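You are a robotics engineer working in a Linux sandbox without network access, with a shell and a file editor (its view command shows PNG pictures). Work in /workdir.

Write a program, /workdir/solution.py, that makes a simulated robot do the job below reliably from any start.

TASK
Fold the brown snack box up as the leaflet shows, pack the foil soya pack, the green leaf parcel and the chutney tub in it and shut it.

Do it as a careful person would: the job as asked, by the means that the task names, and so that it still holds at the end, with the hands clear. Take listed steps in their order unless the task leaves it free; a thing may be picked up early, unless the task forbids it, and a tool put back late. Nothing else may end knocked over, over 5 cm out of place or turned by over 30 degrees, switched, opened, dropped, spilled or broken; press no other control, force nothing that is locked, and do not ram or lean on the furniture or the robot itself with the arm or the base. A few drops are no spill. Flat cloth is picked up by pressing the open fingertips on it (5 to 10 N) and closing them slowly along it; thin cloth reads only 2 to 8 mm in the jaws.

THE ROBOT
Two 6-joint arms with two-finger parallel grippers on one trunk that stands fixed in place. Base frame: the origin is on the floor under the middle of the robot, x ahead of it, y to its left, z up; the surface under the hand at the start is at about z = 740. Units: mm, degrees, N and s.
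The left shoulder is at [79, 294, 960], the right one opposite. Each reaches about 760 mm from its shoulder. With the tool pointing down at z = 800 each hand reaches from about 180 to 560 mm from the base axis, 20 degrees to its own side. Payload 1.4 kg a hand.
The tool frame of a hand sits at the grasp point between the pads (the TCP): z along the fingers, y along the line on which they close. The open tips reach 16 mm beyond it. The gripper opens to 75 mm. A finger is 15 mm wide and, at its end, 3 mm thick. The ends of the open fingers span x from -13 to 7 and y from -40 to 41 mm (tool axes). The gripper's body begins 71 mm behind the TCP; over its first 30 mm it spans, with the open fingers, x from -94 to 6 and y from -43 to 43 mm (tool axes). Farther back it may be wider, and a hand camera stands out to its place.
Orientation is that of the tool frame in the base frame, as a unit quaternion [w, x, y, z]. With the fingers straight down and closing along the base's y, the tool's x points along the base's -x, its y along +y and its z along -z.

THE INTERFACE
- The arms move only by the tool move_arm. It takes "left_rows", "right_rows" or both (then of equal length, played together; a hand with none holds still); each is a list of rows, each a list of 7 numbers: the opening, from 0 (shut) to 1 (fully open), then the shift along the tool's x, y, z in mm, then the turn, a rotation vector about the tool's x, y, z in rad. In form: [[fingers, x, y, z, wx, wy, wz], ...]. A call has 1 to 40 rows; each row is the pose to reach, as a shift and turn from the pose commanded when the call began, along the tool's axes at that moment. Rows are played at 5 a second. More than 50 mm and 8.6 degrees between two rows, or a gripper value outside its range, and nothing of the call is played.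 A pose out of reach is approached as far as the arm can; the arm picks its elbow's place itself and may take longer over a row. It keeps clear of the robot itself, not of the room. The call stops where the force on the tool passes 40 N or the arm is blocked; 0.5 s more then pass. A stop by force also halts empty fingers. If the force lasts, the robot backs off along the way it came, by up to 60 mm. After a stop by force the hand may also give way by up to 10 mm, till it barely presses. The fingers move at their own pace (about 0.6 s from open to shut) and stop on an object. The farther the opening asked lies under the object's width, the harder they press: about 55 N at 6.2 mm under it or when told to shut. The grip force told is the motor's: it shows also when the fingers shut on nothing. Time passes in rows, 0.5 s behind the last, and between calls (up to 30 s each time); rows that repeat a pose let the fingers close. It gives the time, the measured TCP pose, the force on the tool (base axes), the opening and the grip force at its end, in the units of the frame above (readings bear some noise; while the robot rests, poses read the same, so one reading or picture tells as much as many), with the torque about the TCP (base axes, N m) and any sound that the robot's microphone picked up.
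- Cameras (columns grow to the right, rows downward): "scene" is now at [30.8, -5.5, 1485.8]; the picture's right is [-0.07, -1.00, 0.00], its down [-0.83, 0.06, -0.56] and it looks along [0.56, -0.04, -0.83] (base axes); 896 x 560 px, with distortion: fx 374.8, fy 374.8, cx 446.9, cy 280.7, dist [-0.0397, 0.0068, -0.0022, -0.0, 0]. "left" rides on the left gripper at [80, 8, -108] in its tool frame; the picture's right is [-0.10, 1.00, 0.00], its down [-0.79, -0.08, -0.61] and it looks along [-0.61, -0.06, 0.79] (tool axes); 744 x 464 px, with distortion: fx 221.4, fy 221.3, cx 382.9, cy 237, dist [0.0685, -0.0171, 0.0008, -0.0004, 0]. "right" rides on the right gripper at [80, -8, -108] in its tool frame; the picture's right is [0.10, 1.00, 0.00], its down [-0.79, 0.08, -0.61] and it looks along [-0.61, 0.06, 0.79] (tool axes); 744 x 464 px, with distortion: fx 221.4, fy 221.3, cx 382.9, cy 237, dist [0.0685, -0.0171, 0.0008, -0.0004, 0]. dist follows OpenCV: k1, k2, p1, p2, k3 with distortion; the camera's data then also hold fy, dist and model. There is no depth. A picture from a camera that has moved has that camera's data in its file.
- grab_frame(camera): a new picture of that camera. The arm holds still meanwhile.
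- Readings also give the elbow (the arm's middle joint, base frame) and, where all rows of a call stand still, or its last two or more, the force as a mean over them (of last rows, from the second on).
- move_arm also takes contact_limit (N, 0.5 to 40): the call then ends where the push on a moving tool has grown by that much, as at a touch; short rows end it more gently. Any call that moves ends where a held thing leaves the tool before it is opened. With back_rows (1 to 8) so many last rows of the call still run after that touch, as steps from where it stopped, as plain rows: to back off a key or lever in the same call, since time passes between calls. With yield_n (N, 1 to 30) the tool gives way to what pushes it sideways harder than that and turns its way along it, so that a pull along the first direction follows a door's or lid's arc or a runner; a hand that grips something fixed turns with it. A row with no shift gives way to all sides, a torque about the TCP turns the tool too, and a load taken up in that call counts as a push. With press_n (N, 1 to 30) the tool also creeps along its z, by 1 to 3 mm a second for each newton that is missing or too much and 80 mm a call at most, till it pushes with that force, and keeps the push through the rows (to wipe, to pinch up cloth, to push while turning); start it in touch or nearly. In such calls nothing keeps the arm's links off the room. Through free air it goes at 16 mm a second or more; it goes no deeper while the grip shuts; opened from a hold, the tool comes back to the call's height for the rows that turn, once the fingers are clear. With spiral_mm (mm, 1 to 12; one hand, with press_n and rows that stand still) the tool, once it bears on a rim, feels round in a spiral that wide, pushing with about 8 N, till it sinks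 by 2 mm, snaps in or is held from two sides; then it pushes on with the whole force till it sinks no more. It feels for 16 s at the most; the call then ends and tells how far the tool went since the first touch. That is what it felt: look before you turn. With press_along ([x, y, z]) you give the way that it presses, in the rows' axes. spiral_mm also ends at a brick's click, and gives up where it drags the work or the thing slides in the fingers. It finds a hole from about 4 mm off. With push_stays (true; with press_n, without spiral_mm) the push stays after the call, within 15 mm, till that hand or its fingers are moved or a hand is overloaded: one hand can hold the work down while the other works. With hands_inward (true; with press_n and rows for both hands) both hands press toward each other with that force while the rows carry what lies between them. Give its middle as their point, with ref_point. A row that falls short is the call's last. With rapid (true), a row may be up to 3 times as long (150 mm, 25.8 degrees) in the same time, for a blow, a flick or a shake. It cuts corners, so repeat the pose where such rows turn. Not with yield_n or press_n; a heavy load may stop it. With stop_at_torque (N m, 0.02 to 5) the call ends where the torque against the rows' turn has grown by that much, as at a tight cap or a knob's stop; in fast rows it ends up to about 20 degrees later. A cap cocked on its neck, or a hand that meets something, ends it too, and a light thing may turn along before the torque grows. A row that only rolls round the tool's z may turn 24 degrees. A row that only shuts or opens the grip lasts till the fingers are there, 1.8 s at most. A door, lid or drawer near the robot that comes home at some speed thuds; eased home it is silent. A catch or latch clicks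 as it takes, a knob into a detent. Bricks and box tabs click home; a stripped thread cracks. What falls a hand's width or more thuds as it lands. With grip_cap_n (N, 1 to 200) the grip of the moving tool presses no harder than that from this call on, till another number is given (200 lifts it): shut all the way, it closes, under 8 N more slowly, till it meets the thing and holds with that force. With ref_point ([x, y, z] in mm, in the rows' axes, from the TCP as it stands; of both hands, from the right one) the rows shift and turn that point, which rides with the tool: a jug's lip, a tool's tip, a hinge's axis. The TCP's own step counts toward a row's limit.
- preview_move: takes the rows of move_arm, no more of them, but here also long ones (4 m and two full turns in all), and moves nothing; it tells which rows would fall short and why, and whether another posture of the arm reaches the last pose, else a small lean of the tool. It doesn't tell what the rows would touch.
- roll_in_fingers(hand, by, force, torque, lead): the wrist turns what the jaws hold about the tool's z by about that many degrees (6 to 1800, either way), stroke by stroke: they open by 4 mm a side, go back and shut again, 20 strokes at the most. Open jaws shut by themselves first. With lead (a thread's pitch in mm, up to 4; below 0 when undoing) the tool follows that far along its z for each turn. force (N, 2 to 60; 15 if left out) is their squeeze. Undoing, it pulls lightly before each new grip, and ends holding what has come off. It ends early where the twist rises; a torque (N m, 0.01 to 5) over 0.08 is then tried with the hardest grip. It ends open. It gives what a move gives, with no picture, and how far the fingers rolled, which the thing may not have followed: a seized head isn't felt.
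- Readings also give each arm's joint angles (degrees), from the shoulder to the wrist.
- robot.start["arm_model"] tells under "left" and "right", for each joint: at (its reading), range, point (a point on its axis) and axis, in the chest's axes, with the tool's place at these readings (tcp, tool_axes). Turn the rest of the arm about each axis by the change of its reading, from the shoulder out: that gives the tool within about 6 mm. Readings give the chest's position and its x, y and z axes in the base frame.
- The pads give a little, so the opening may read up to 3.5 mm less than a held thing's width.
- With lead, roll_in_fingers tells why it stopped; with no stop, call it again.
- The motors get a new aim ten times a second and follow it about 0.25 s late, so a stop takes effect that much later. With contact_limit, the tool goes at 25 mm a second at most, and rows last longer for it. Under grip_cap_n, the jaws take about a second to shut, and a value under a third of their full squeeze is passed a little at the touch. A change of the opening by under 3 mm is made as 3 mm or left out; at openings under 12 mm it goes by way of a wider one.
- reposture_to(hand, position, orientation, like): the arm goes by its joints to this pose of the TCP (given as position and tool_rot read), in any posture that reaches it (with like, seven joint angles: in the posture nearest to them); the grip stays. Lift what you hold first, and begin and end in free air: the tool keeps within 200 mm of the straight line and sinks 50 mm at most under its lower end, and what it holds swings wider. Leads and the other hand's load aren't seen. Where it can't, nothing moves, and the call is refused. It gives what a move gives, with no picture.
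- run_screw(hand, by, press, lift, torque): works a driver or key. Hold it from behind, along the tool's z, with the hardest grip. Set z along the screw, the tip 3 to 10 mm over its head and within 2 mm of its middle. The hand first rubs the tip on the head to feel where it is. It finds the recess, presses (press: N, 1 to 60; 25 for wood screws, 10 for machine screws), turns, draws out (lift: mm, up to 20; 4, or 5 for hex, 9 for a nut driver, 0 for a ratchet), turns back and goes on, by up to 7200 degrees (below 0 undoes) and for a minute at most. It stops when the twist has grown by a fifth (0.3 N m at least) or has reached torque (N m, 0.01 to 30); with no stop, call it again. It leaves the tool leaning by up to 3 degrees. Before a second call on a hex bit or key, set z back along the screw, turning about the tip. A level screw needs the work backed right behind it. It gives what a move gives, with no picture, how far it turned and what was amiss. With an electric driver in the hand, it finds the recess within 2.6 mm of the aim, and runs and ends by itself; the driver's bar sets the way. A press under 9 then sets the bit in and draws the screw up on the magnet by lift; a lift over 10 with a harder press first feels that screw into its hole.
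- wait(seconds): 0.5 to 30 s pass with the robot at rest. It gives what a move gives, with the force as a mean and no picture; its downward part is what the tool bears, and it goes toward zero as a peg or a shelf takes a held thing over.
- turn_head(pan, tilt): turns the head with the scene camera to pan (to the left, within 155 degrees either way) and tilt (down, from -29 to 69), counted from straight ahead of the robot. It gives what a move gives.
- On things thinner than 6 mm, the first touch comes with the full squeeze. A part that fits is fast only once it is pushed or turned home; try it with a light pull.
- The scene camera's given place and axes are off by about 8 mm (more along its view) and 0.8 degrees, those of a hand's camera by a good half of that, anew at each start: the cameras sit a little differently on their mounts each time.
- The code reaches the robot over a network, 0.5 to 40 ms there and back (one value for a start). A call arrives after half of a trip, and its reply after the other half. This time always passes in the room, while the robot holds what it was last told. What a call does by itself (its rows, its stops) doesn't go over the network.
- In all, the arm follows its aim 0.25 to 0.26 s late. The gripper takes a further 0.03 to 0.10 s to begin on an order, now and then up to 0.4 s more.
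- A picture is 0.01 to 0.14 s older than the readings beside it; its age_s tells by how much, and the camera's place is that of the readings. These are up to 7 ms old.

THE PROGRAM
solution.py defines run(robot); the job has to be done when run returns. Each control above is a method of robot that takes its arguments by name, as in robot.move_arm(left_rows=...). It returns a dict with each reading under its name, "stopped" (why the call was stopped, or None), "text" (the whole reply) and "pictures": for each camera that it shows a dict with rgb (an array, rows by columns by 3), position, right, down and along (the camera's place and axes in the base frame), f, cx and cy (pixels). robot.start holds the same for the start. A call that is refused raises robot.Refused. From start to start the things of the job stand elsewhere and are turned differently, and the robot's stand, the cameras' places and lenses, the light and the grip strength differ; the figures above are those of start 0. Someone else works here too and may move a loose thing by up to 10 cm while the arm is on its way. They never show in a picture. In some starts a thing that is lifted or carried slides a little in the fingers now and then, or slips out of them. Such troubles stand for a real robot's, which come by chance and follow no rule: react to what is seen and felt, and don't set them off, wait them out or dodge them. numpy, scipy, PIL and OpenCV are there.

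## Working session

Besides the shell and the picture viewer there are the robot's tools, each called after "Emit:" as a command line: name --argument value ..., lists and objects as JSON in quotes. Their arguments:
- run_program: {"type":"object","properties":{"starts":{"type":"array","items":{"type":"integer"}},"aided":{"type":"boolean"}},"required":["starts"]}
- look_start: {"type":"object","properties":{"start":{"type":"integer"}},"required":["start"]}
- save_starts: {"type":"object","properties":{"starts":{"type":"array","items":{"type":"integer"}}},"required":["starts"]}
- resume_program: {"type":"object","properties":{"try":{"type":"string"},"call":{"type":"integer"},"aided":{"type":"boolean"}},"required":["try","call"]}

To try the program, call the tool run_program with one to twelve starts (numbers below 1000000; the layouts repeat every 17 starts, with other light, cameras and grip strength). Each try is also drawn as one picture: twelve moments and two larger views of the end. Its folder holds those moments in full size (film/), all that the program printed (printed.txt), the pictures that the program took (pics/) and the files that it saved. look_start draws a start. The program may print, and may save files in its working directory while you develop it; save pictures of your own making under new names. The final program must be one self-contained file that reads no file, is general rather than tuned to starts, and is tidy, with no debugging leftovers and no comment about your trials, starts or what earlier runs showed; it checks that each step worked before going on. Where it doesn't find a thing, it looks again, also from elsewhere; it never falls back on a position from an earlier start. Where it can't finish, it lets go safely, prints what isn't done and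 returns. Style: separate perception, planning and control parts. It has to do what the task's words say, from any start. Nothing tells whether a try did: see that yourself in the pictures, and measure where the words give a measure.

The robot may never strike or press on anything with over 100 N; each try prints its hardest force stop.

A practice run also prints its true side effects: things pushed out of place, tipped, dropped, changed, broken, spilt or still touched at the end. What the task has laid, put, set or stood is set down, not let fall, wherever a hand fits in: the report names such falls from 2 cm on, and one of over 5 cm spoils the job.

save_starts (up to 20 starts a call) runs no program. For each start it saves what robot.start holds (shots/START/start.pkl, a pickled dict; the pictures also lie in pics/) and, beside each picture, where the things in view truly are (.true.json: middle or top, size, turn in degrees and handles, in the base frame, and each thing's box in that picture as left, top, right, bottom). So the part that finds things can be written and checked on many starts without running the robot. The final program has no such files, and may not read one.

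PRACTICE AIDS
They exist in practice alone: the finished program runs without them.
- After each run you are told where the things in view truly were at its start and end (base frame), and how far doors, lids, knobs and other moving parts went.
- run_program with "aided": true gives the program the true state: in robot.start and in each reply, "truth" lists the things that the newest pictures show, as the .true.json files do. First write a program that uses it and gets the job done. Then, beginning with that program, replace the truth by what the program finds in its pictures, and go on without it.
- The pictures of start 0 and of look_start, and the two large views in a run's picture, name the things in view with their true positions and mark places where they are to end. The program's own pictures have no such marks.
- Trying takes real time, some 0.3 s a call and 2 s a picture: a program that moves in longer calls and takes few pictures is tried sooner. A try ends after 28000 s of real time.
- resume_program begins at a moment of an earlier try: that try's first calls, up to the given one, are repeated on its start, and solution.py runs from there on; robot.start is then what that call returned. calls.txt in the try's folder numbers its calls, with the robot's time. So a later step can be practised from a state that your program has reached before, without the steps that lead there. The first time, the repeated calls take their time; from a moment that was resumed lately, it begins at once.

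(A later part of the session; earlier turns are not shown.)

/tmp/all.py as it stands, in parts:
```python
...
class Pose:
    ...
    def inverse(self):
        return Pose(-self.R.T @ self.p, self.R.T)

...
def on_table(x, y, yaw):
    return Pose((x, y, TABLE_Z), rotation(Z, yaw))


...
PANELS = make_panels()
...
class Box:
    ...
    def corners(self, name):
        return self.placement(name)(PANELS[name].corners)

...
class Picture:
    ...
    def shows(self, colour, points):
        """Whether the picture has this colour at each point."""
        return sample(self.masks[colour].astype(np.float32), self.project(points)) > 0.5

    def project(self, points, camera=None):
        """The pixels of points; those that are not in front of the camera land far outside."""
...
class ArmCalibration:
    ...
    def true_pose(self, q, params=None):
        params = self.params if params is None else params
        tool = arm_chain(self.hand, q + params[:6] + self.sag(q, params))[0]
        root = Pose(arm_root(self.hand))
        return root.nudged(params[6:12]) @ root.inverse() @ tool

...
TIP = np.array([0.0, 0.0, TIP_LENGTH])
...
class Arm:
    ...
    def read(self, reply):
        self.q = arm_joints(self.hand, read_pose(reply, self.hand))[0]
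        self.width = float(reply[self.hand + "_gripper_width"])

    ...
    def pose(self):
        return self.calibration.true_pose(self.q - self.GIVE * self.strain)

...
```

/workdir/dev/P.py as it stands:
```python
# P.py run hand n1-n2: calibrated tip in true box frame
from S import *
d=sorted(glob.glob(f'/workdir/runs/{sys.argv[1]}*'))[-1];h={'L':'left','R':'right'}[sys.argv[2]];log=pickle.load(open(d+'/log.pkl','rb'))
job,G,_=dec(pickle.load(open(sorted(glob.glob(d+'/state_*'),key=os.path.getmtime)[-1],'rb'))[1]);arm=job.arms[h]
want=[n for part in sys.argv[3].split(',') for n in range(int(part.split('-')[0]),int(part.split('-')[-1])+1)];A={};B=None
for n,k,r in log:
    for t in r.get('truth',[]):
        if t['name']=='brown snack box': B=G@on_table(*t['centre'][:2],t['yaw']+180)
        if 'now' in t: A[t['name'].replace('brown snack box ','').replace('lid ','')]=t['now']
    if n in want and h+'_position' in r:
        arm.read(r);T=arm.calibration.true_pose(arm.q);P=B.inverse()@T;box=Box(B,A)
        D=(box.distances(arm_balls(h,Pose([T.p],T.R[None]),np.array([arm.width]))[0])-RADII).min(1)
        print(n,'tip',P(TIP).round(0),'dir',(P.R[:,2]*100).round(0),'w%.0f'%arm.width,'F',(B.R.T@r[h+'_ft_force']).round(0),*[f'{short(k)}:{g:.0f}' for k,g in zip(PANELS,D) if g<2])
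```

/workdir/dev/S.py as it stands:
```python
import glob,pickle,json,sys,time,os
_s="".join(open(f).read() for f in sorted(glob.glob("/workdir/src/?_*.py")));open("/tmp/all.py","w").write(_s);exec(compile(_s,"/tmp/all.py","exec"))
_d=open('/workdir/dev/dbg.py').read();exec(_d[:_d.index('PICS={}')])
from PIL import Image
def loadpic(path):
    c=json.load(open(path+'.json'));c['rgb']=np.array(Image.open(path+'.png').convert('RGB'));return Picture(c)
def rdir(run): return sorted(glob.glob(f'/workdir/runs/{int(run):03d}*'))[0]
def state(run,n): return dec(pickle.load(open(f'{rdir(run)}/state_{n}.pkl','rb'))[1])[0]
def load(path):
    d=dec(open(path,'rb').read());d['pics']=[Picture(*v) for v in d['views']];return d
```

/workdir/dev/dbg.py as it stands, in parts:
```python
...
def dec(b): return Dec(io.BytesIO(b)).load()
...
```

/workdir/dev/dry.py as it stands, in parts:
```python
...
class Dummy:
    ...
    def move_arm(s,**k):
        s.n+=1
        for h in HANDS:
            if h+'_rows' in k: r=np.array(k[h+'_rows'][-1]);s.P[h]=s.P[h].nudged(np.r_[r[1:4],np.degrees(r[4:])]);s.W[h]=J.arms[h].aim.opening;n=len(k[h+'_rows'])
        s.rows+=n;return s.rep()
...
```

```bash
cd /workdir/dev; cat dbg.py; for s in 0 2 3 4 5 8 10 11 13 14; do echo "== $s"; grep -n "roll_fron" /workdir/runs/079_start${s}_*/trace.txt 2>/dev/null | head -0; done; ls /workdir/runs | tail -12
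```

```text
import pickle,base64,zlib,traceback,time,io
np.set_printoptions(precision=1,suppress=True,linewidth=200)
SH={'right side':'RS','left side':'LS','right front ear':'RFE','left front ear':'LFE','right back ear':'RBE','left back ear':'LBE','front wall':'FW','wall top':'WT','inner wall':'IW','back wall':'BW','lid':'LID','right lid wing':'RW','left lid wing':'LW','lid flap':'FL'}
KEY={k.replace('lid ',''):v for k,v in SH.items()}
CHEAT=False;SAVE=True;LASTSTEP=99
def short(n): return KEY.get(n) or (''.join(w[0] for w in n.split()).upper() if ' ' in n else n)
def show(plan):
    o=[]
    for k,v in plan.settings.items():
        d=(plan.manoeuvre.__kwdefaults__ or {}).get(k)
        if k=='room' or (isinstance(d,Near) and abs(d.best-v)<3): continue
        if k=='item': o.append('%s(%d,%d,%d)'%(v.name.split()[1],*v.foot.p[:2],v.foot.yaw))
        elif isinstance(v,Pose): o.append('->(%d,%d,%d)'%(*v.p[:2],v.yaw))
        elif isinstance(v,str): o.append(short(v))
        elif np.isscalar(v): o.append(f'{k}{v:.0f}')
    return f"{plan.manoeuvre.__name__} {' '.join(o)} P{plan.penalty:.0f} "+' '.join(f'{short(k)}:{g:.0f}' for k,g in sorted(plan.gaps.items(),key=lambda kv:kv[1])[:3] if g<4)
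class Spy:
    def __init__(s,r,n=0):
        s.r=r;s.start=r.start;s.Refused=r.Refused;s.n=n;s.T={};s.fresh={};s.log=[];s.job=None;s.t=0;s.G=Pose();s.last={};s.see(r.start);s.f=open('log.txt','w');s.f2=open('trace.txt','w')
    def see(s,r):
        s.t=r.get('t',s.t)
        for t in r.get('truth',[]):
            k=t['name'].replace('brown snack box ','');k=SH.get(k,k);s.T[k]=t;s.fresh[k]=s.n
    def __getattr__(s,k):
        def f(**kw):
            try: r=getattr(s.r,k)(**kw)
            except s.Refused as e: s.n+=1;say('! refused',k,e);raise
            s.n+=1;s.see(r)
            for a,v in r.items():
                if not a.startswith(('left_','right_','chest','head','left joints','right joints')) and a not in('text','t','truth','pictures','stops so far') and not a.startswith('stopped in') and v: say('!',where(),a,str(v)[:130])
            s.log.append((s.n,k,{a:v for a,v in r.items() if a not in('pictures','text')}))
            if k in('move_arm','wait'):
                hs=[h for h in HANDS if h+'_rows' in kw]
                print(s.n,where(),*[f"{h[0].upper()}{len(kw[h+'_rows'])} F{np.round(r[h+'_ft_force']).astype(int)} w{r[h+'_gripper_width']:.1f}" for h in hs],boxs(),changed(),file=s.f2,flush=True)
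            return r
        return f
MAN=set()
def where():
    st=[f for f in traceback.extract_stack() if 'self.perform' not in f.line and f.name in MAN|{'back_out','park','calibrate','settle','reach','release','take_hold','steady','lift_off','pick_up','put_down'}]
    return '/'.join(f.name[:9]+(':%d'%(f.lineno-globals()[f.name].__code__.co_firstlineno) if f.name in globals() else '') for f in st)
def say(*a):
    t=' '.join(f'{x:.1f}' if isinstance(x,float) else str(x) for x in (SPY.n,)+a)
    print(t,file=SPY.f,flush=True);print('#',t,file=SPY.f2,flush=True)
def ang(k): return SPY.T[k]['now'] if k in SPY.T else float('nan')
def changed():
    o=[]
    for k in SH.values():
        if k in SPY.T and abs(ang(k)-SPY.last.get(k,0))>1.5: SPY.last[k]=ang(k);o.append(f'{k}={ang(k):.0f}')
    for k in ITEM_SIZES:
        if k in SPY.T and np.abs(np.subtract(SPY.T[k]['centre'],SPY.last.get(k,0))).max()>3: SPY.last[k]=SPY.T[k]['centre'];o.append('%s(%d,%d,%d,t%d)'%(k.split()[1],*SPY.G(SPY.last[k]),SPY.T[k].get('tilt',0)))
    return ' '.join(o)
def tbox():
    b=SPY.T['brown snack box'];return on_table(*b['centre'][:2],b['yaw']+180)
def boxs():
    b=SPY.T.get('brown snack box')
    if not b: return ''
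    P=SPY.G@tbox();v=np.r_[P.p[:2],b['centre'][2],P.yaw,b['tilt']]
    if np.abs(v-SPY.last.get('box',0)).max()<1.5: return ''
    SPY.last['box']=v;return '@(%d,%d,%d,%d,t%d)'%tuple(v)
def tB(): return Box(SPY.G@tbox(),{k:ang(v) for k,v in KEY.items() if v in SPY.T})
def titems(): return {k:Item(k,SPY.G@on_table(*SPY.T[k]['centre'][:2],wrap(SPY.T[k]['yaw'],180)*(k!=TUB))) for k in ITEM_SIZES if k in SPY.T}
class Enc(pickle.Pickler):
    def persistent_id(s,o):
        if isinstance(o,Spy): return ('spy',)
        if isinstance(o,type) and globals().get(o.__name__) is o and o.__module__==Pose.__module__: return ('cls',o.__name__)
        for h in HANDS:
            if o is PARKING[h]: return ('park',h)
class Dec(pickle.Unpickler):
    def persistent_load(s,p): return globals().get('SPY') if p[0]=='spy' else globals()[p[1]] if p[0]=='cls' else PARKING[p[1]]
def enc(o): b=io.BytesIO();Enc(b).dump(o);return b.getvalue()
def dec(b): return Dec(io.BytesIO(b)).load()
def mark():
    pickle.dump((SPY.n,enc((SPY.job,SPY.G,SPY.step)),SPY.T),open(f'state_{SPY.n}.pkl','wb'))
PICS={}
_pi=Picture.__init__
def pi(self,data,camera=None): _pi(self,data,camera);self.data=data
Picture.__init__=pi
_pic=Arms.picture
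def pic(self,camera):
    p=_pic(self,camera);PICS[camera]=p;return p
Arms.picture=pic
def dump(name,cams,**more):
    if SAVE: open(f'{name}_{SPY.n:04d}.pkl','wb').write(enc(dict(views=[({k:(np.array(v) if k=='rgb' else v) for k,v in dict(PICS[c].data).items()},PICS[c].camera) for c in cams],true=SPY.T and tB(),items=titems(),table=SPY.job.room.table,**more)))
_look=Job.look
def look(job,*creases,**k):
    prior=job.room.box;t0=time.process_time();_look(job,*creases,**k);b=job.room.box
    dump('look',('scene',*HANDS),prior=prior,creases=creases,est=b)
    names=[n for c in creases for n in guesses_for(c)[0]];o=['(%d,%d,%d)'%(*b.pose.p[:2],b.pose.yaw)]
    if SPY.T:
        t=tB();e=t.pose.step_to(b.pose)[[0,1,5]]
        if np.abs(e*[1,1,2]).max()>2: o.append(f'ERR{e}')
        for n in KEY:
            bad=bool(abs(b.angles[n]-t.angles[n])>5)
            if n in names or abs(b.angles[n]-t.angles[n])>9: o.append(f'{KEY[n]}={b.angles[n]:.0f}'+(f'/{t.angles[n]:.0f}'+'*'*(n in names))*bad)
        for n,i in titems().items():
            if n not in job.items: o.append(n.split()[1]+' unseen')
            elif np.linalg.norm(job.items[n].foot.p-i.foot.p)>6: o.append(n.split()[1]+f' off{(job.items[n].foot.p-i.foot.p)[:2]}')
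        if CHEAT: job.room.box=t;job.note_things(PICS['scene'])
    else: o+=[f'{KEY[n]}={b.angles[n]:.0f}' for n in names]
    say('  look',*o);mark()
Job.look=look
_run=Plan.run
def prun(plan,arms):
    if isinstance(arms,Rehearsal): return _run(plan,arms)
    MAN.add(plan.manoeuvre.__name__);say(show(plan))
    try: return _run(plan,arms)
    except Exception as e: say('! INT',str(e)[:100]);raise
Plan.run=prun
_conf=Arms.confirm
def conf(self,hand):
    try: _conf(self,hand)
    except Interrupted: dump('confirm',('scene',hand),landmarks=self.landmarks);raise
Arms.confirm=conf
_loc=Arms.locate
def loc(self,hand,item):
    try:
        r=_loc(self,hand,item);t=titems().get(item.name)
        say('  locate','unseen' if r is item else item.foot.step_to(r.foot)[[0,1,5]],'err',t and t.foot.step_to(r.foot)[[0,1,5]]);return r
    finally: dump('locate',(hand,),item=item)
Arms.locate=loc
def whole(job):
    for k,(name,step) in enumerate(job.steps()):
        if SPY.step<=k<=LASTSTEP:
            SPY.step=k;step()
            if k==0:
                if SPY.T: SPY.G=job.room.box.pose@tbox().inverse()
                L=job.leaflet;say('ready views',*[len(job.arms[h].calibration.views) for h in HANDS],'G',SPY.T and tbox().step_to(job.room.box.pose)[[0,1,5]],'leaflet',L and np.r_[L.pose((-70,0,-150))[:2],L.pose.yaw,L.size[1]].round());mark()
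    say('DONE')
experiment=whole
Arms.slack=frozenset()
def run(robot):
    global SPY
    if STATE:
        n,j,T=pickle.loads(zlib.decompress(base64.b64decode(STATE)));SPY=Spy(robot,n);SPY.T={**T,**SPY.T};job,SPY.G,SPY.step=dec(j)
    else: SPY=Spy(robot);job=Job(SPY);SPY.step=0
    SPY.job=job
    try: experiment(job)
    except Exception as e:
        say('FAILED',repr(e)[:150],[] if isinstance(e,Failed) else [f'{f.name}:{f.line[:60]}' for f in traceback.extract_tb(e.__traceback__)[-4:]])
    pickle.dump(SPY.log,open('log.pkl','wb'));SPY.last={};say('end t=%d cpu=%d'%(SPY.t,time.process_time()),boxs(),changed())
== 0
== 2
== 3
== 4
== 5
== 8
== 10
== 11
== 13
== 14
077_start2
078_start7
079_start0
079_start10
079_start11
079_start13
079_start14
079_start2
079_start3
079_start4
079_start5
079_start8
```

```bash
cd /workdir/dev; python P.py 079_start8 R 545-556; python P.py 079_start8 L 539-556; bash T 079_start2 440 527 | grep -v "^#"
```

```text
545 tip [58. 88. 68.] dir [-15.  33. -93.] w18 F [3. 3. 1.]
546 tip [56. 87. 64.] dir [-15.  33. -93.] w18 F [-3. -2.  0.]
547 tip [58. 89. 64.] dir [-15.  33. -93.] w18 F [-1. -1. -1.]
548 tip [60. 90. 69.] dir [-15.  33. -93.] w18 F [-4. -5. -0.]
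549 tip [59. 89. 58.] dir [-15.  33. -93.] w18 F [1. 0. 4.] WT:-3 IW:-3
550 tip [60. 88. 54.] dir [-15.  32. -94.] w18 F [ 3.  4. 16.] FW:1 WT:-3 IW:-3 LFE:1
551 tip [60. 86. 52.] dir [-15.  31. -94.] w18 F [ 0.  3. 20.] FW:-1 WT:-3 IW:-2 LFE:-0
552 tip [59. 84. 49.] dir [-15.  31. -94.] w17 F [-0.  2. 25.] FW:-0 WT:-5 IW:-4 LFE:-2
553 tip [58. 83. 46.] dir [-14.  30. -94.] w17 F [ 1.  3. 28.] FW:1 WT:-3 IW:-5 LFE:-3
554 tip [58. 81. 42.] dir [-14.  29. -95.] w17 F [-1.  2. 30.] FW:0 WT:-3 IW:-5 LFE:-1
555 tip [59. 81. 42.] dir [-14.  29. -95.] w17 F [ 0.  3. 32.] FW:-0 WT:-2 IW:-4 LFE:-0
556 tip [ 59.  91. 116.] dir [-15.  34. -93.] w18 F [-3. -4. -1.]
539 tip [-52.  92.   8.] dir [ 51.   0. -86.] w8 F [-0. -2.  1.] FW:-0 WT:-3 IW:-7 RS:-0 RFE:-4
540 tip [-53.  91.   8.] dir [ 51.  -1. -86.] w10 F [ 2. -1.  1.] FW:0 WT:-3 IW:-6 RS:-1 RFE:-3
541 tip [-53.  91.   8.] dir [ 51.  -0. -86.] w8 F [-0. -1.  2.] FW:-0 WT:-3 IW:-7 RS:-1 RFE:-4
542 tip [-53.  92.   8.] dir [ 51.  -0. -86.] w8 F [-1. -1.  3.] FW:-0 WT:-3 IW:-7 RS:-1 RFE:-4
543 tip [-53.  92.   8.] dir [ 51.  -0. -86.] w8 F [-1. -2.  2.] FW:-0 WT:-3 IW:-7 RS:-1 RFE:-4
544 tip [-53.  92.   8.] dir [ 51.  -0. -86.] w8 F [ 0. -0.  1.] FW:-1 WT:-3 IW:-7 RS:-1 RFE:-4
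545 tip [-53.  92.   8.] dir [ 51.  -0. -86.] w8 F [-0. -1.  2.] FW:-1 WT:-3 IW:-7 RS:-1 RFE:-4
546 tip [-53.  92.   8.] dir [ 51.  -0. -86.] w8 F [ 0. -1.  1.] FW:-1 WT:-4 IW:-7 RS:-1 RFE:-4
547 tip [-53.  92.   8.] dir [ 51.  -0. -86.] w8 F [-1. -1.  2.] FW:-1 WT:-3 IW:-7 RS:-1 RFE:-4
548 tip [-53.  92.   8.] dir [ 51.  -0. -86.] w8 F [-1. -2.  2.] FW:-1 WT:-3 IW:-7 RS:-1 RFE:-4
549 tip [-53.  92.   8.] dir [ 51.  -0. -86.] w8 F [-0. -1.  2.] FW:-1 WT:-3 IW:-7 RS:-1 RFE:-4
550 tip [-53.  92.   8.] dir [ 51.  -0. -86.] w8 F [ 1. -1.  0.] FW:-1 WT:-3 IW:-7 RS:-1 RFE:-4
551 tip [-53.  92.   8.] dir [ 51.  -0. -86.] w8 F [ 2. -1.  0.] FW:-1 WT:-3 IW:-7 RS:-1 RFE:-4
552 tip [-53.  92.   8.] dir [ 51.  -0. -86.] w8 F [ 1. -2.  0.] FW:-1 WT:-3 IW:-7 RS:-1 RFE:-4
553 tip [-52.  92.   8.] dir [ 51.  -0. -86.] w8 F [ 1. -2.  0.] FW:-1 WT:-3 IW:-7 RS:-1 RFE:-4
554 tip [-52.  92.   8.] dir [ 51.  -0. -86.] w8 F [ 1. -1. -0.] FW:-1 WT:-3 IW:-7 RS:-1 RFE:-4
555 tip [-52.  91.   8.] dir [ 51.  -0. -86.] w8 F [ 1. -1.  1.] FW:-1 WT:-3 IW:-7 RS:-0 RFE:-3
556 tip [-53.  92.   8.] dir [ 51.  -0. -86.] w8 F [-1. -0.  3.] FW:-1 WT:-3 IW:-7 RS:-1 RFE:-4
455 :10/take_hold:3 L5 F[-1 0 1] w40.9 
458 :10/take_hold:5 L7 F[-2 3 1] w2.2 @(381,-50,742,-3,t0) 
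459 :11 L10 F[0 1 0] w2.2 @(416,-64,743,-25,t1) 
460 :13/release:2 L6 F[2 -3 0] w40.0 
461 :13/release:3 L4 F[0 2 -2] w40.0 
477 :38 L4 F[-2 0 0] w0.0 
489 :40/take_hold:3 R5 F[-1 -1 1] w34.7 
492 :40/take_hold:5 R7 F[-3 -2 0] w2.2 @(419,-65,742,-25,t0) 
493 :42 R4 F[0 0 -2] w2.2 @(419,-66,758,-25,t9) LS=81
494 :43 L5 F[7 2 -2] w0.0 @(416,-72,758,-25,t9) FW=2 BW=-2
495 :44 L5 F[5 1 -4] w0.0 R5 F[-1 -2 3] w2.2 @(415,-72,747,-25,t2) LS=92 FW=16 WT=9 IW=8
496 :45 L39 F[0 -4 11] w65.5 R39 F[0 0 22] w2.2 @(415,-72,741,-24,t0) RS=90 LS=90 FW=89 WT=96 IW=63 BW=0
497 :48 L5 F[0 1 10] w45.4 R5 F[1 0 24] w2.2 
498 :48 L3 F[-1 1 7] w30.5 R3 F[1 0 23] w2.2 
499 :49 L5 F[3 -5 1] w8.7 R5 F[-1 0 23] w2.2 WT=70 IW=110
500 :50 L6 F[2 -4 -1] w8.7 @(416,-70,742,-25,t0) WT=72 IW=108
501 :51/release:2 R9 F[2 0 -1] w30.2 
502 :51/release:3 R4 F[-1 -1 -1] w30.2 
505 :55 R2 F[-3 -2 1] w18.2 
509 :57 R9 F[1 1 6] w18.2 
510 :60 R4 F[1 0 15] w18.2 
511 :60 R3 F[-1 -1 20] w18.2 
512 :60 R3 F[0 0 26] w18.5 
513 :60 R3 F[-2 -1 28] w18.5 
514 :60 R3 F[2 1 32] w18.5 
515 :60 R3 F[-4 -2 32] w18.5 
516 :61 R10 F[-1 1 -2] w18.2 
517 :62/release:2 L7 F[1 0 2] w39.5 IW=105
518 :62/release:3 L4 F[4 -2 -1] w39.5 @(413,-66,742,-25,t0) WT=74
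```

```bash
cd /workdir/dev; cat > /tmp/a.py <<'E'
from S import *
import re
for s in (0,2,3,4,5,8,10,11,13,14):
    d=f'/workdir/runs/079_start{s}'
    log=pickle.load(open(d+'/log.pkl','rb'))
    job,G,_=dec(pickle.load(open(sorted(glob.glob(d+'/state_*'),key=os.path.getmtime)[-1],'rb'))[1])
    lines={int(l.split()[0]):l.split()[1] for l in open(d+'/trace.txt') if l[0].isdigit()}
    A={};out=[]
    for n,k,r in log:
        for t in r.get('truth',[]):
            if t['name']=='brown snack box': B=G@on_table(*t['centre'][:2],t['yaw']+180)
            if 'now' in t: A[t['name'].replace('brown snack box ','').replace('lid ','')]=t['now']
        w=lines.get(n,'')
        if w in('roll_fron:50','roll_fron:57','roll_fron:60','roll_fron:61'):
            def tip(h):
                arm=job.arms[h];arm.read(r);T=arm.calibration.true_pose(arm.q);return (B.inverse()@T)(TIP).round().astype(int)
            if w=='roll_fron:50': out.append(f"\n{s} {n} L{tip('left')} w{r['left_gripper_width']:.1f} g{r['left_grip_force']:.0f} WT{A['wall top']:.0f} IW{A['inner wall']:.0f} E{A['left front ear']:.0f},{A['right front ear']:.0f} S{A['left side']:.0f},{A['right side']:.0f}|")
            elif w=='roll_fron:57': out.append(f"R{tip('right')} w{r['left_gripper_width']:.1f} g{r['left_grip_force']:.0f} WT{A['wall top']:.0f}|")
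            elif w=='roll_fron:60': out.append(f"{r['right_ft_force'][2]:.0f}N:{tip('right')[1]},{tip('right')[2]}:{A['wall top']:.0f}"+'+'*str(r.get('heard')).count('click'))
    print(*out)
E
python - </tmp/a.py
```

```text
0 451 L[-54  90  14] w8.5 g55 WT71 IW109 E90,90 S91,88| R[56 86 55] w8.5 g55 WT72| 12N:83,53:71 18N:81,51:71 23N:79,48:71 28N:78,45:71 29N:77,42:71 31N:77,41:72 
0 501 L[-53  90  11] w10.1 g6 WT69 IW109 E90,90 S91,88| R[61 86 55] w9.7 g4 WT72| 16N:83,51:80++

2 500 L[-49  91  17] w8.7 g52 WT72 IW108 E90,90 S90,88| R[51 87 57] w8.4 g50 WT73| 15N:86,55:73 20N:85,54:73 26N:83,52:73 28N:80,46:73 32N:81,46:73 32N:80,45:73 
2 552 L[-51  91  14] w9.5 g6 WT79 IW102 E90,90 S91,89| R[56 83 55] w9.5 g6 WT79| 15N:81,53:81++

3 500 L[-47  90  11] w8.6 g53 WT77 IW104 E90,90 S90,88| R[57 86 57] w8.6 g53 WT77| 16N:84,55:77 22N:82,53:77 26N:78,48:77 29N:77,46:77 32N:76,46:77 34N:75,45:77 
3 557 L[-52  91  14] w8.9 g24 WT80 IW101 E90,90 S90,89| R[60 82 56] w9.3 g6 WT80|

4 451 L[-55  90  12] w8.6 g59 WT76 IW104 E90,90 S91,88| R[58 87 58] w8.5 g59 WT77| 15N:85,56:77 23N:84,54:77 27N:81,49:77 30N:79,46:77 33N:78,45:77 36N:78,45:77 
4 506 L[-56  90   9] w8.8 g31 WT80 IW100 E90,90 S91,89| R[60 85 57] w9.4 g3 WT81|

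5 447 L[-50  90   6] w10.4 g7 WT70 IW109 E90,90 S90,90| R[59 83 59] w9.6 g2 WT78| 16N:83,56:80++

8 540 L[-53  91   8] w10.1 g1 WT73 IW107 E90,90 S90,88| R[59 89 58] w8.4 g53 WT74| 16N:88,54:75 20N:86,52:75 25N:84,49:75 28N:83,46:75 30N:81,42:75 32N:81,42:75 
8 590 L[-51  92   9] w8.6 g53 WT78 IW103 E90,90 S90,89| R[57 85 54] w8.6 g53 WT78| 14N:84,50:78 19N:81,48:78 22N:79,45:78 27N:78,43:78 29N:77,39:78 
8 648 L[-51  92  11] w8.6 g53 WT78 IW103 E90,90 S90,88| R[53 87 56] w8.4 g53 WT78| 15N:85,53:78 21N:80,47:78 26N:79,45:78 28N:78,40:78 
8 693 L[-49  92  10] w8.6 g53 WT78 IW102 E90,90 S90,89| R[60 86 55] w8.4 g53 WT78| 14N:84,51:78 21N:83,48:78 25N:82,46:78 27N:80,40:78 30N:79,40:78 34N:79,39:78

10 594 L[-50  89  12] w9.8 g4 WT73 IW107 E90,90 S90,88| R[60 87 59] w9.4 g4 WT76| 15N:87,56:80++

11 562 L[-54  93  10] w8.6 g52 WT78 IW102 E90,90 S90,88| R[56 87 57] w8.5 g52 WT79| 17N:86,54:79 23N:85,53:79 26N:84,50:79 29N:82,44:79 32N:82,44:79 32N:81,43:79 
11 615 L[-51  93   6] w10.1 g0 WT81 IW99 E90,90 S90,89| R[65 86 56] w9.4 g4 WT81|

13 517 L[-51  90  14] w9.6 g4 WT75 IW105 E90,90 S89,88| R[55 87 56] w9.4 g4 WT80| 15N:85,53:80++

14 523 L[-46  89  16] w9.7 g4 WT76 IW103 E90,90 S89,88| 
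14 524 L[-42  89  17] w10.3 g6 WT78 IW102 E90,90 S90,88| 
14 566 L[-56  91  10] w9.9 g2 WT80 IW100 E90,90 S90,89| R[58 86 57] w8.5 g57 WT81|
```

```bash
cd /workdir/dev; cat > /workdir/solution.py <<'E'
def run(robot):
    def g(w,n=4,**k):
        r=robot.move_arm(left_rows=[[w/75,0,0,0,0,0,0]]*n,**k)
        r2=robot.move_arm(right_rows=[[0.4,0,0,0,0,0,0]]*5)
        return f"{w}{k or ''}:{r['left_gripper_width']:.1f}/{r['left_grip_force']:.0f}>{r2['left_gripper_width']:.1f}/{r2['left_grip_force']:.0f}"+('!' if r['stopped'] else '')+('+' if r.get('heard') else '')
    for w in (9,9.5,10,10.5,11,12):
        print(*[g(0)[:0]+g(w,6) for _ in range(5)])
    for w in (8,9,9.5,10):
        print('via15',*[g(0)[:0]+g(15)[:0]+g(w,6) for _ in range(5)])
    for c in (3,5,7):
        print('cap',*[g(0,grip_cap_n=200)[:0]+g(0,6,grip_cap_n=c) for _ in range(4)])
        print('via15 cap',*[g(0,grip_cap_n=200)[:0]+g(15)[:0]+g(0,6,grip_cap_n=c) for _ in range(4)])
E
```

```text
(no output)
```

Emit:
resume_program --try "079_start8" --call 542 --aided true

```text
start 8: the program ran to its end; ended at 1544 s after 360 calls; force stops 0; side effects: snack box front is still touched; snack box inner is still touched; snack box right side is still touched; picture: runs/080_start8/film.png
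truly, at the start (base frame, mm): brown snack box middle [531.0, -222.0, 741.0], turned 171.0 degrees; foil soya pack middle [488.0, 217.0, 750.0], turned 140.0 degrees; brown snack box inside top [531.0, -224.0, 743.0], turned 171.0 degrees; green leaf parcel middle [473.0, 99.0, 750.0], turned 20.0 degrees; chutney tub middle [680.0, 16.0, 750.0], turned -6.0 degrees; brown snack box right side middle [419.0, -205.0, 741.0], turned to 0.0 degrees (shut 90.0, open 0.0); brown snack box right back ear middle [401.0, -321.0, 741.0], turned to 0.0 degrees (shut 90.0, open 0.0); brown snack box right front ear middle [438.0, -89.0, 741.0], turned to -0.0 degrees (shut 90.0, open 0.0); brown snack box back wall middle [513.0, -339.0, 741.0], turned to -0.0 degrees (shut 90.0, open 0.0); brown snack box right lid wing middle [393.0, -438.0, 741.0], turned to 0.0 degrees (shut 90.0, open 0.0); brown snack box front wall middle [549.0, -106.0, 741.0], turned to -0.0 degrees (shut 90.0, open 0.0); brown snack box wall top middle [554.0, -76.0, 741.0], turned to -0.0 degrees (shut 90.0, open 0.0); brown snack box lid middle [495.0, -451.0, 741.0], turned to 0.0 degrees (shut 90.0, open 0.0); brown snack box inner wall middle [559.0, -47.0, 741.0], turned to -0.0 degrees (shut 90.0, open 0.0); cup rack middle [415.0, 785.0, 748.0], turned -90.0 degrees; brown snack box left side middle [643.0, -240.0, 741.0], turned to 0.0 degrees (shut 90.0, open 0.0)
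truly, at the end (base frame, mm): brown snack box middle [419.0, -81.0, 742.0], turned 148.0 degrees; foil soya pack middle [488.0, 217.0, 750.0], turned 140.0 degrees; brown snack box inside top [418.0, -82.0, 743.0], turned 148.0 degrees; green leaf parcel middle [495.0, 309.0, 750.0], turned 0.0 degrees; chutney tub middle [381.0, 266.0, 750.0], turned -4.0 degrees; brown snack box right front ear middle [416.0, 25.0, 769.0], turned to 89.7 degrees (shut 90.0, open 0.0); brown snack box front wall middle [467.0, -3.0, 768.0], turned to 90.1 degrees (shut 90.0, open 0.0); brown snack box inner wall middle [463.0, -8.0, 770.0], turned to 104.5 degrees (shut 90.0, open 0.0); brown snack box wall top middle [465.0, -6.0, 795.0], turned to 75.8 degrees (shut 90.0, open 0.0); brown snack box left side middle [493.0, -127.0, 768.0], turned to 88.6 degrees (shut 90.0, open 0.0); brown snack box left back ear middle [422.0, -186.0, 769.0], turned to 89.9 degrees (shut 90.0, open 0.0); brown snack box right side middle [344.0, -35.0, 768.0], turned to 88.6 degrees (shut 90.0, open 0.0); brown snack box left front ear middle [514.0, -36.0, 769.0], turned to 89.7 degrees (shut 90.0, open 0.0); brown snack box back wall middle [357.0, -182.0, 742.0], turned to -0.0 degrees (shut 90.0, open 0.0); brown snack box right back ear middle [323.0, -126.0, 769.0], turned to 90.5 degrees (shut 90.0, open 0.0); brown snack box left lid wing middle [383.0, -335.0, 742.0], turned to 0.2 degrees (shut 90.0, open 0.0)
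truly, parts that move: brown snack box right side turns from 90 (shut) to 0 (open) degrees: 0 at the start, 0 to 143.2 on the way, 88.6 at the end; brown snack box right back ear turns from 90 (shut) to 0 (open) degrees: 0 at the start, -13.7 to 162.8 on the way, 90.5 at the end; brown snack box right front ear turns from 90 (shut) to 0 (open) degrees: -0 at the start, -13.5 to 162.3 on the way, 89.7 at the end; brown snack box back wall turns from 90 (shut) to 0 (open) degrees: -0 at the start, -2.1 to 1 on the way, -0 at the end; brown snack box right lid wing turns from 90 (shut) to 0 (open) degrees: 0 at the start, 0 to 0.6 on the way, 0.5 at the end; brown snack box front wall turns from 90 (shut) to 0 (open) degrees: -0 at the start, -0.7 to 90.3 on the way, 90.1 at the end; brown snack box wall top turns from 90 (shut) to 0 (open) degrees: -0 at the start, -0.1 to 89.5 on the way, 75.8 at the end; brown snack box lid turns from 90 (shut) to 0 (open) degrees: 0 at the start, 0 to 0.2 on the way, -0 at the end
9:9.4/2>9.4/3 9:9.6/2>9.6/3 9:8.4/51>8.4/51 9:9.6/2>9.6/2 9:9.6/2>9.6/3
9.5:9.6/3>9.6/3 9.5:9.6/2>9.6/2 9.5:9.6/3>9.6/3 9.5:9.6/3>9.6/3 9.5:9.6/3>9.6/3
10:9.6/2>9.6/2 10:9.6/2>9.6/2 10:9.6/2>9.6/2 10:9.6/3>9.6/2 10:10.3/2>10.3/1
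10.5:10.8/2>10.8/0 10.5:10.8/2>10.8/1 10.5:10.8/1>10.8/1 10.5:10.8/1>10.8/1 10.5:10.8/0>10.8/1
11:11.5/0>11.5/0 11:11.5/0>11.5/0 11:11.5/0>11.5/0 11:11.5/0>11.5/0 11:11.5/0>11.5/0
12:12.5/0>12.5/0 12:12.5/0>12.5/0 12:12.5/0>12.5/0 12:12.5/0>12.5/0 12:12.5/0>12.5/0
via15 8:8.6/32>8.6/32 8:9.1/9>9.1/8 8:8.9/26>8.9/26 8:9.1/8>9.1/8 8:8.9/31>8.9/30
via15 9:8.9/24>9.4/4 9:9.6/2>9.6/3 9:9.4/2>9.4/2 9:8.4/51>8.4/52 9:8.4/51>8.4/51
via15 9.5:9.6/2>9.6/2 9.5:9.4/3>9.4/3 9.5:9.6/3>9.6/2 9.5:9.6/2>9.6/2 9.5:9.4/2>9.4/2
via15 10:10.3/2>10.1/2 10:9.6/3>9.6/3 10:9.6/2>9.6/2 10:10.1/2>10.1/2 10:8.6/41>8.6/41
cap 0{'grip_cap_n': 3}:9.1/6>9.1/7 0{'grip_cap_n': 3}:9.4/7>9.4/7 0{'grip_cap_n': 3}:9.4/7>9.4/6 0{'grip_cap_n': 3}:9.4/7>9.4/7
via15 cap 0{'grip_cap_n': 3}:9.6/3>9.6/2 0{'grip_cap_n': 3}:9.4/7>9.4/6 0{'grip_cap_n': 3}:9.4/6>9.4/7 0{'grip_cap_n': 3}:8.9/19>8.9/19
cap 0{'grip_cap_n': 5}:9.1/19>9.1/19 0{'grip_cap_n': 5}:9.1/19>9.1/19 0{'grip_cap_n': 5}:9.1/19>9.1/19 0{'grip_cap_n': 5}:9.1/19>9.1/20
via15 cap 0{'grip_cap_n': 5}:9.4/7>9.4/6 0{'grip_cap_n': 5}:8.9/24>8.9/24 0{'grip_cap_n': 5}:9.4/8>9.4/7 0{'grip_cap_n': 5}:8.9/26>8.9/27
cap 0{'grip_cap_n': 7}:8.9/27>8.9/27 0{'grip_cap_n': 7}:8.9/27>8.9/27 0{'grip_cap_n': 7}:8.9/27>8.9/27 0{'grip_cap_n': 7}:8.9/26>8.9/27
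via15 cap 0{'grip_cap_n': 7}:9.1/8>9.1/8 0{'grip_cap_n': 7}:9.1/8>9.1/8 0{'grip_cap_n': 7}:8.9/30>8.9/31 0{'grip_cap_n': 7}:9.1/18>9.1/18
```

```bash
cd /workdir/dev; ls; ls /workdir/runs | awk -F_ '{print $1}' | uniq -c | tail -22 | tr '\n' ' '; for r in 070 071 072 073 074 075 076 077 078 079; do echo -n "$r: "; ls /workdir/runs/${r}_*/look_*.pkl 2>/dev/null | wc -l; done; cat cf.py; df -h /workdir | tail -1
```

```text
J.py
L
M.py
P.py
S.py
T
build.py
cal.pkl
cal3.pkl
cf.py
col.py
dbg.py
dry.py
ed.py
fake.py
fing.py
lg.py
lib0.py
log.pkl
maps.py
mont.py
old
old_src
one.py
outl.py
p1.py
pnp.py
shots.pkl
show.py
step.py
trk.py
vis.py
w.py
wc.py
x.py
      1 059       1 060       1 061       1 062       1 063       1 064       1 065       1 066       1 067       1 068       1 069       1 070       1 071       1 072       1 073       1 074       1 075       4 076       1 077       1 078      10 079       1 080 070: 18
071: 2
072: 1
073: 1
074: 1
075: 13
076: 103
077: 0
078: 10
079: 330
from S import *
ims=[]
for f in sys.argv[1:]:
    d=load(f)
    for p,v in zip(d['pics'],d['views']):
        im=v[0]['rgb'].copy();n=0
        for name,pts in d['landmarks'].items():
            s=p.shows('bare table',pts);n=max(n,s.sum())
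            for px,b in zip(p.project(pts),s): cv2.circle(im,tuple(np.int32(px)),2,(255,0,0) if b else (0,0,255),-1)
        if n>=4: ims.append(cv2.resize(im,(744,464)))
Image.fromarray(np.vstack(ims[:3])).save('/tmp/v.png')
/dev/vda        252G  6.2G   76G   8% /
```

```bash
cd /workdir/dev; cat trk.py; cat > lk.py <<'E'
# lk.py files: draws true (blue) and estimated (red) box on the three pictures
from S import *
rows=[]
for f in sys.argv[1:]:
    d=load(f);ims=[]
    for p,v in zip(d['pics'],d['views']):
        im=v[0]['rgb'].copy();c=p.project(d['true'].pose((0,-60,0))).astype(int)
        im=cv2.resize(im,None,fx=2,fy=2,interpolation=cv2.INTER_CUBIC)
        for b,col in((d['true'],(0,0,255)),(d['est'],(255,0,0))):
            for n in PANELS: cv2.polylines(im,[np.int32(2*p.project(b.corners(n))+.5)],True,col,1)
        im=cv2.getRectSubPix(im,(620,420),tuple(2.*c));ims.append(im)
    rows.append(np.hstack(ims))
Image.fromarray(np.vstack(rows)).save('/tmp/v.png')
E
python lk.py ../runs/079_start4/look_0701.pkl ../runs/079_start10/look_0329.pkl; ls ../runs/079_start*/confirm*
```

```text
from S import *
import itertools
def grid(**r): return [dict(zip([k.replace('_',' ') for k in r],v)) for v in itertools.product(*r.values())]
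def load(f):
    d=pickle.load(open(f,'rb'));v=[v for v in d['views'] if v[0]=='scene']
    if not v: return
    t=dec(d['true']);return Picture(v[0][1]),dec(v[0][2]),Box(t.pose,t.angles),{h:abs(dec(a).place[1])==430 for h,a in d['aims'].items()}
def draw(p,cam,boxes,k=3):
    c=p.project(cam,boxes[0].pose([0,-70,0])).astype(int);o=c-[170,90];im=cv2.resize(p.rgb[o[1]:o[1]+170,o[0]:o[0]+330],None,fx=k,fy=k,interpolation=cv2.INTER_CUBIC)
    for b,col in zip(boxes,((255,255,0),(0,255,255))):
        for q in BoxTracker(p,cam).visible_edges(b)[1]: cv2.circle(im,tuple(((q-o+.5)*k-.5).round().astype(int).tolist()),0,col,-1)
    return im
if __name__=='__main__':
  last=None
  for f in sorted(glob.glob('../runs/*/look_*.pkl')):
    r=load(f)
    if not r or not all(r[3].values()): continue
    p,cam,t,_=r;key=[round(a/10) for a in t.angles.values()]
    if key==last: continue
    last=key;T=BoxTracker(p,cam);o=[];t0=time.time()
    b=T.track(t.moved(t.pose.nudged([20,-30,0,0,0,8])))
    if not b: print(f,'lost',T.agreement(t).mean());continue
    for n in PANELS:
        if n in('base','wall top'): continue
        g=max((b.folded({n:a}) for a in range(-20,110,4)),key=lambda g:T.agreement(g).sum());g=T.refine(g,[n],(3,2,1.5));e=g.angles[n]-t.angles[n]
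        if abs(e)>3: o.append(f"{''.join(w[0] for w in n.split())}{t.angles[n]:.0f}{e:+.0f}")
    print(f[8:11],f[-8:-4],t.pose.step_to(b.pose)[[0,1,5]],f'{T.agreement(b).mean():.2f}',*o)
../runs/079_start0/confirm_0756.pkl
../runs/079_start0/confirm_0812.pkl
../runs/079_start0/confirm_0844.pkl
../runs/079_start0/confirm_0878.pkl
../runs/079_start0/confirm_0963.pkl
../runs/079_start10/confirm_0085.pkl
../runs/079_start10/confirm_0103.pkl
../runs/079_start10/confirm_0117.pkl
../runs/079_start10/confirm_0135.pkl
../runs/079_start10/confirm_0151.pkl
../runs/079_start10/confirm_0164.pkl
../runs/079_start11/confirm_0811.pkl
../runs/079_start11/confirm_0824.pkl
../runs/079_start11/confirm_0841.pkl
../runs/079_start11/confirm_0854.pkl
../runs/079_start14/confirm_0145.pkl
../runs/079_start3/confirm_0302.pkl
```

View /tmp/v.png

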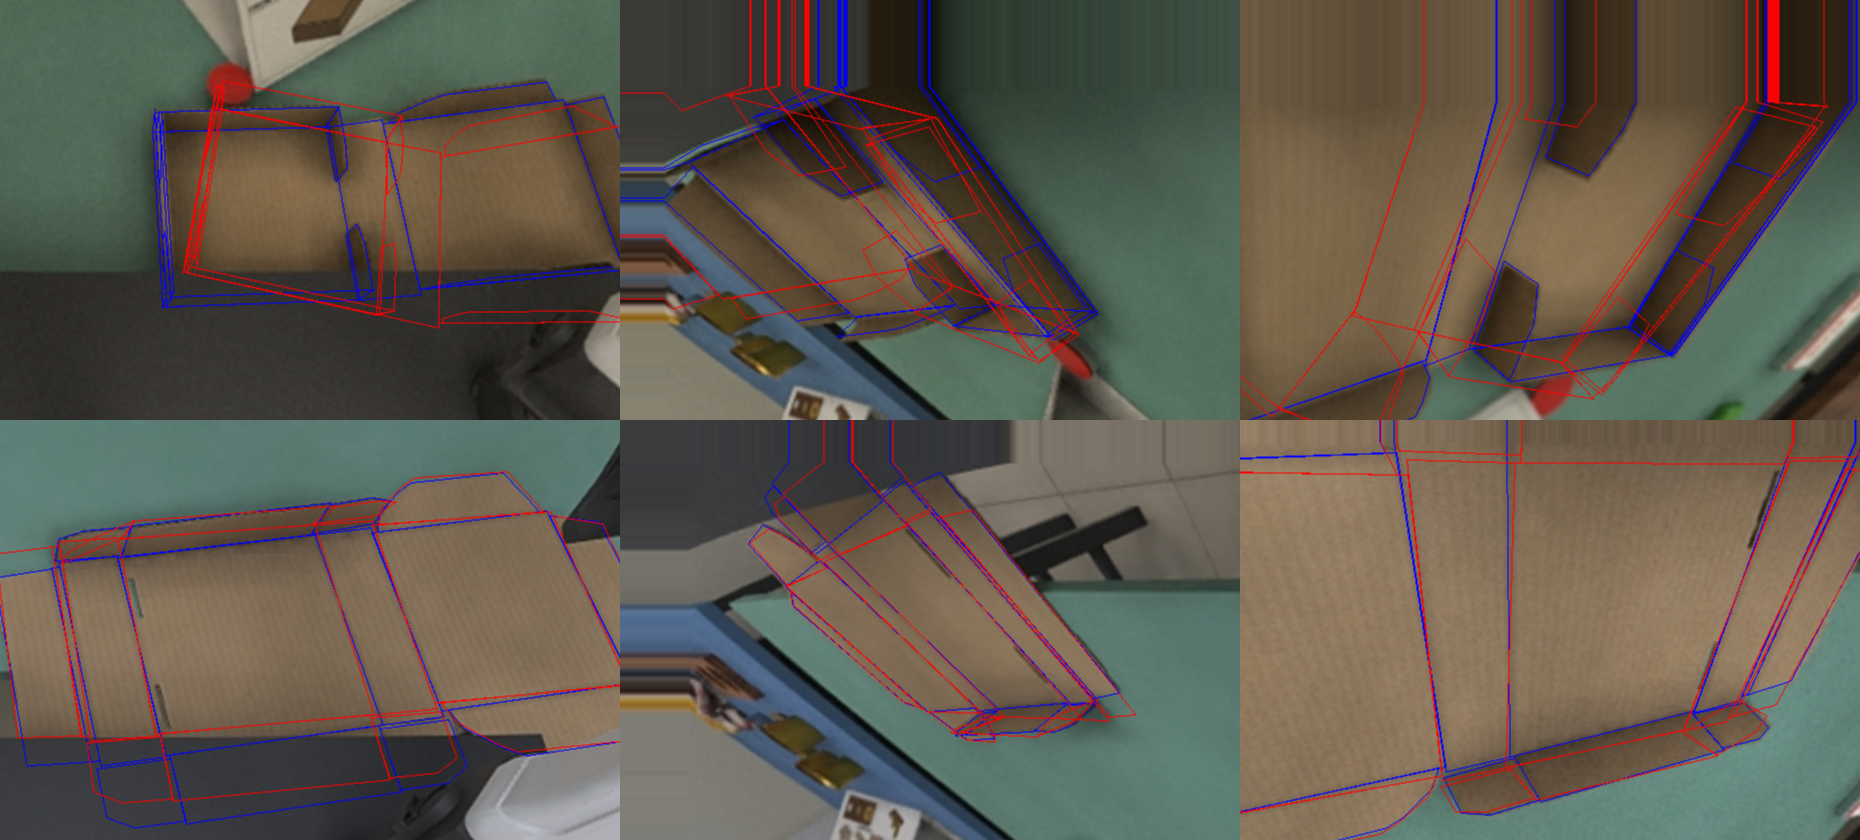

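```bash
cd /workdir/dev; grep -v "^#" ../runs/079_start4/trace.txt | awk '$1>=672 && $1<=700' | cut -c1-150; echo; awk '{n=($1=="#")?$2:$1} n>=745 && n<=807' ../runs/079_start0/trace.txt | cut -c1-150 | grep -v "settle L1 F.*w[0-9.]* *$"
```

```text
672 park/reach L19 F[2 1 2] w74.6  
677 pack:5/pick_up:3/reach L1 F[1 1 0] w71.6  
678 pack:5/pick_up:3/reach L14 F[-9  3  0] w71.6  
682 pack:5/pick_up:5 L5 F[-3  1  1] w71.6  
683 pack:5/pick_up:6/settle L1 F[-8  2  1] w71.6  
684 pack:5/pick_up:6/settle L1 F[-5  0  1] w71.6  
685 pack:5/pick_up:7 L7 F[-3  0  1] w46.2  
686 pack:6/put_down:5 L6 F[-2  0 -3] w46.2  tub(595,123,809,t1)
687 pack:6/put_down:6 L20 F[ 4 -4 -2] w46.2 @(251,-133,741,5,t0) LID=-2 tub(374,-120,808,t4)
688 pack:6/put_down:7/settle L1 F[ 1  1 -4] w46.1 @(248,-135,741,3,t0) tub(371,-123,812,t4)
689 pack:6/put_down:7/settle L1 F[-1  3 -1] w46.2 @(246,-137,742,2,t0) BW=16 tub(375,-128,822,t5)
690 pack:6/put_down:7/settle L1 F[ 3 -4  0] w46.1  
691 pack:6/put_down:7/settle L1 F[ 2 -3  1] w46.1  
692 pack:6/put_down:7/settle L1 F[ 3 -5  0] w46.1  tub(373,-125,811,t5)
693 pack:6/put_down:8 L8 F[-1  1  3] w46.2  tub(376,-138,769,t8)
694 pack:6/put_down:9 L4 F[-1  0  4] w55.2  tub(375,-137,750,t0)
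695 pack:6/put_down:10 L7 F[-1  0 -2] w55.2  
696 park/reach L1 F[-1  1 -1] w75.0  
697 park/reach L22 F[3 2 0] w75.0  tub(375,-125,750,t0)

745 park/reach L1 F[ 0  2 -2] w75.0  
746 park/reach L21 F[4 3 2] w75.0  
# 750   look (405,-15,5)
# 750 pack flip0 end180 soya(383,259,0) P0 
751 pack:5/pick_up:3/reach L12 F[-2  1  1] w75.0  soya(389,191,750,t0)
752 pack:5/pick_up:3/settle L1 F[-3  1  1] w75.0  soya(392,165,750,t0)
# 756 ! INT the foil soya pack has moved
757 back_out L1 F[-2  0  2] w75.0  
758 back_out L3 F[-1  0  0] w75.0  
759 back_out L7 F[ 0  1 -2] w75.0  
760 park/reach L12 F[2 2 0] w75.0  
# 764   look (405,-15,5)
# 764 pack flip0 end180 soya(393,164,0) P0 
765 pack:5/pick_up:3/reach L15 F[-1  1  0] w75.0  
# 770   locate [-1.5  1.5  0. ] err [-0.3  0.4 -1.4]
771 pack:5/pick_up:5 L5 F[0 0 1] w75.0  
772 pack:5/pick_up:7 L7 F[-1  0  2] w52.4  
773 pack:6/put_down:5 L6 F[-1  0 -2] w52.4  soya(391,164,814,t0)
774 pack:6/put_down:6 L20 F[-3  4 -2] w52.4  soya(369,-6,814,t1)
776 pack:6/put_down:8 L8 F[ 1 -1  1] w52.4  soya(369,-7,754,t0)
777 pack:6/put_down:9 L4 F[-1  1  1] w61.4  
778 pack:6/put_down:10 L7 F[-1  2 -2] w61.4  
779 park/reach L1 F[-1  1  0] w75.0  
780 park/reach L21 F[3 3 2] w75.0  
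# 784   look (403,-15,4)
# 784 pack flip0 end180 spin-90 turn-90 lean-21 leaf(539,299,55) P6 
785 pack:5/pick_up:3/reach L1 F[2 2 1] w63.9  
786 pack:5/pick_up:3/reach L15 F[-5  0  0] w63.9  
# 789   locate [ 4.3  0.7 -0.2] err [ 4.6 -1.9  0.3]
790 pack:5/pick_up:5 L5 F[-1  0  1] w63.9  
791 pack:5/pick_up:7 L7 F[-1 -1  2] w37.5  
792 pack:6/put_down:5 L6 F[-2 -1 -2] w37.7  leaf(534,302,809,t1)
793 pack:6/put_down:6 L26 F[ 1  1 -1] w37.5 @(377,-58,741,3,t0) tub(386,-110,753,t0) soya(342,-47,753,t0) leaf(444,3,808,t0)
795 pack:6/put_down:7/settle L1 F[-2  2 -1] w37.5  leaf(446,0,815,t1)
799 pack:6/put_down:8 L8 F[-3  1 11] w37.7  leaf(460,-13,807,t2)
800 pack:6/put_down:9 L4 F[ 3 -1  2] w46.7  
801 pack:6/put_down:10 L7 F[ 0  1 -2] w46.7  leaf(451,-12,807,t2)
802 park/reach L1 F[ 1  1 -2] w74.8  
803 park/reach L19 F[3 4 1] w74.8  
# 807   look (377,-56,3) leaf off[37.3 -0.8]
# 807 rake right roll-90 lean9 swing5 leaf(488,-13,-76) P7 
```

```bash
cd /workdir/dev; cat > cf.py <<'E'
from S import *
ims=[]
for f in sys.argv[1:]:
    d=load(f)
    for p,v in zip(d['pics'],d['views']):
        im=v[0]['rgb'].copy();n=0
        for name,pts in d['landmarks'].items():
            s=p.shows('bare table',pts)
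            for px,b in zip(p.project(pts),s): cv2.circle(im,tuple(np.int32(px)),1,(255,0,0) if b else (0,0,255),-1)
            if s.sum()>=4:
                ims.append(cv2.getRectSubPix(im,(400,300),tuple(1.*np.clip(p.project(pts)[s].mean(0),[200,150],[544,314]))));t=d['items'].get(name);print(f[-28:],name,im.shape,t and (t.pose.p-pts.mean(0)).round())
ims+=[ims[0]*0]*(-len(ims)%4)
Image.fromarray(np.vstack([np.hstack(ims[i:i+4]) for i in range(0,len(ims),4)])).save('/tmp/v.png')
E
R=../runs/079_start; python cf.py ${R}0/confirm_0756.pkl ${R}10/confirm_0085.pkl ${R}10/confirm_0151.pkl ${R}11/confirm_0811.pkl ${R}11/confirm_0854.pkl ${R}14/confirm_0145.pkl ${R}3/confirm_0302.pkl ${R}0/confirm_0878.pkl
```

```text
/079_start0/confirm_0756.pkl foil soya pack (560, 896, 3) [  9. -94.   0.]
/079_start0/confirm_0756.pkl foil soya pack (464, 744, 3) [  9. -94.   0.]
079_start10/confirm_0085.pkl green leaf parcel (464, 744, 3) [-1.  1.  0.]
079_start10/confirm_0151.pkl green leaf parcel (464, 744, 3) [-1.  1.  0.]
079_start11/confirm_0811.pkl green leaf parcel (464, 744, 3) [-3.  0.  0.]
079_start11/confirm_0854.pkl green leaf parcel (464, 744, 3) [-3.  0.  0.]
079_start14/confirm_0145.pkl green leaf parcel (464, 744, 3) [-3.  2.  0.]
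/079_start3/confirm_0302.pkl foil soya pack (464, 744, 3) [-1.  2.  0.]
/079_start0/confirm_0878.pkl box (560, 896, 3) None
/079_start0/confirm_0878.pkl box (464, 744, 3) None
```

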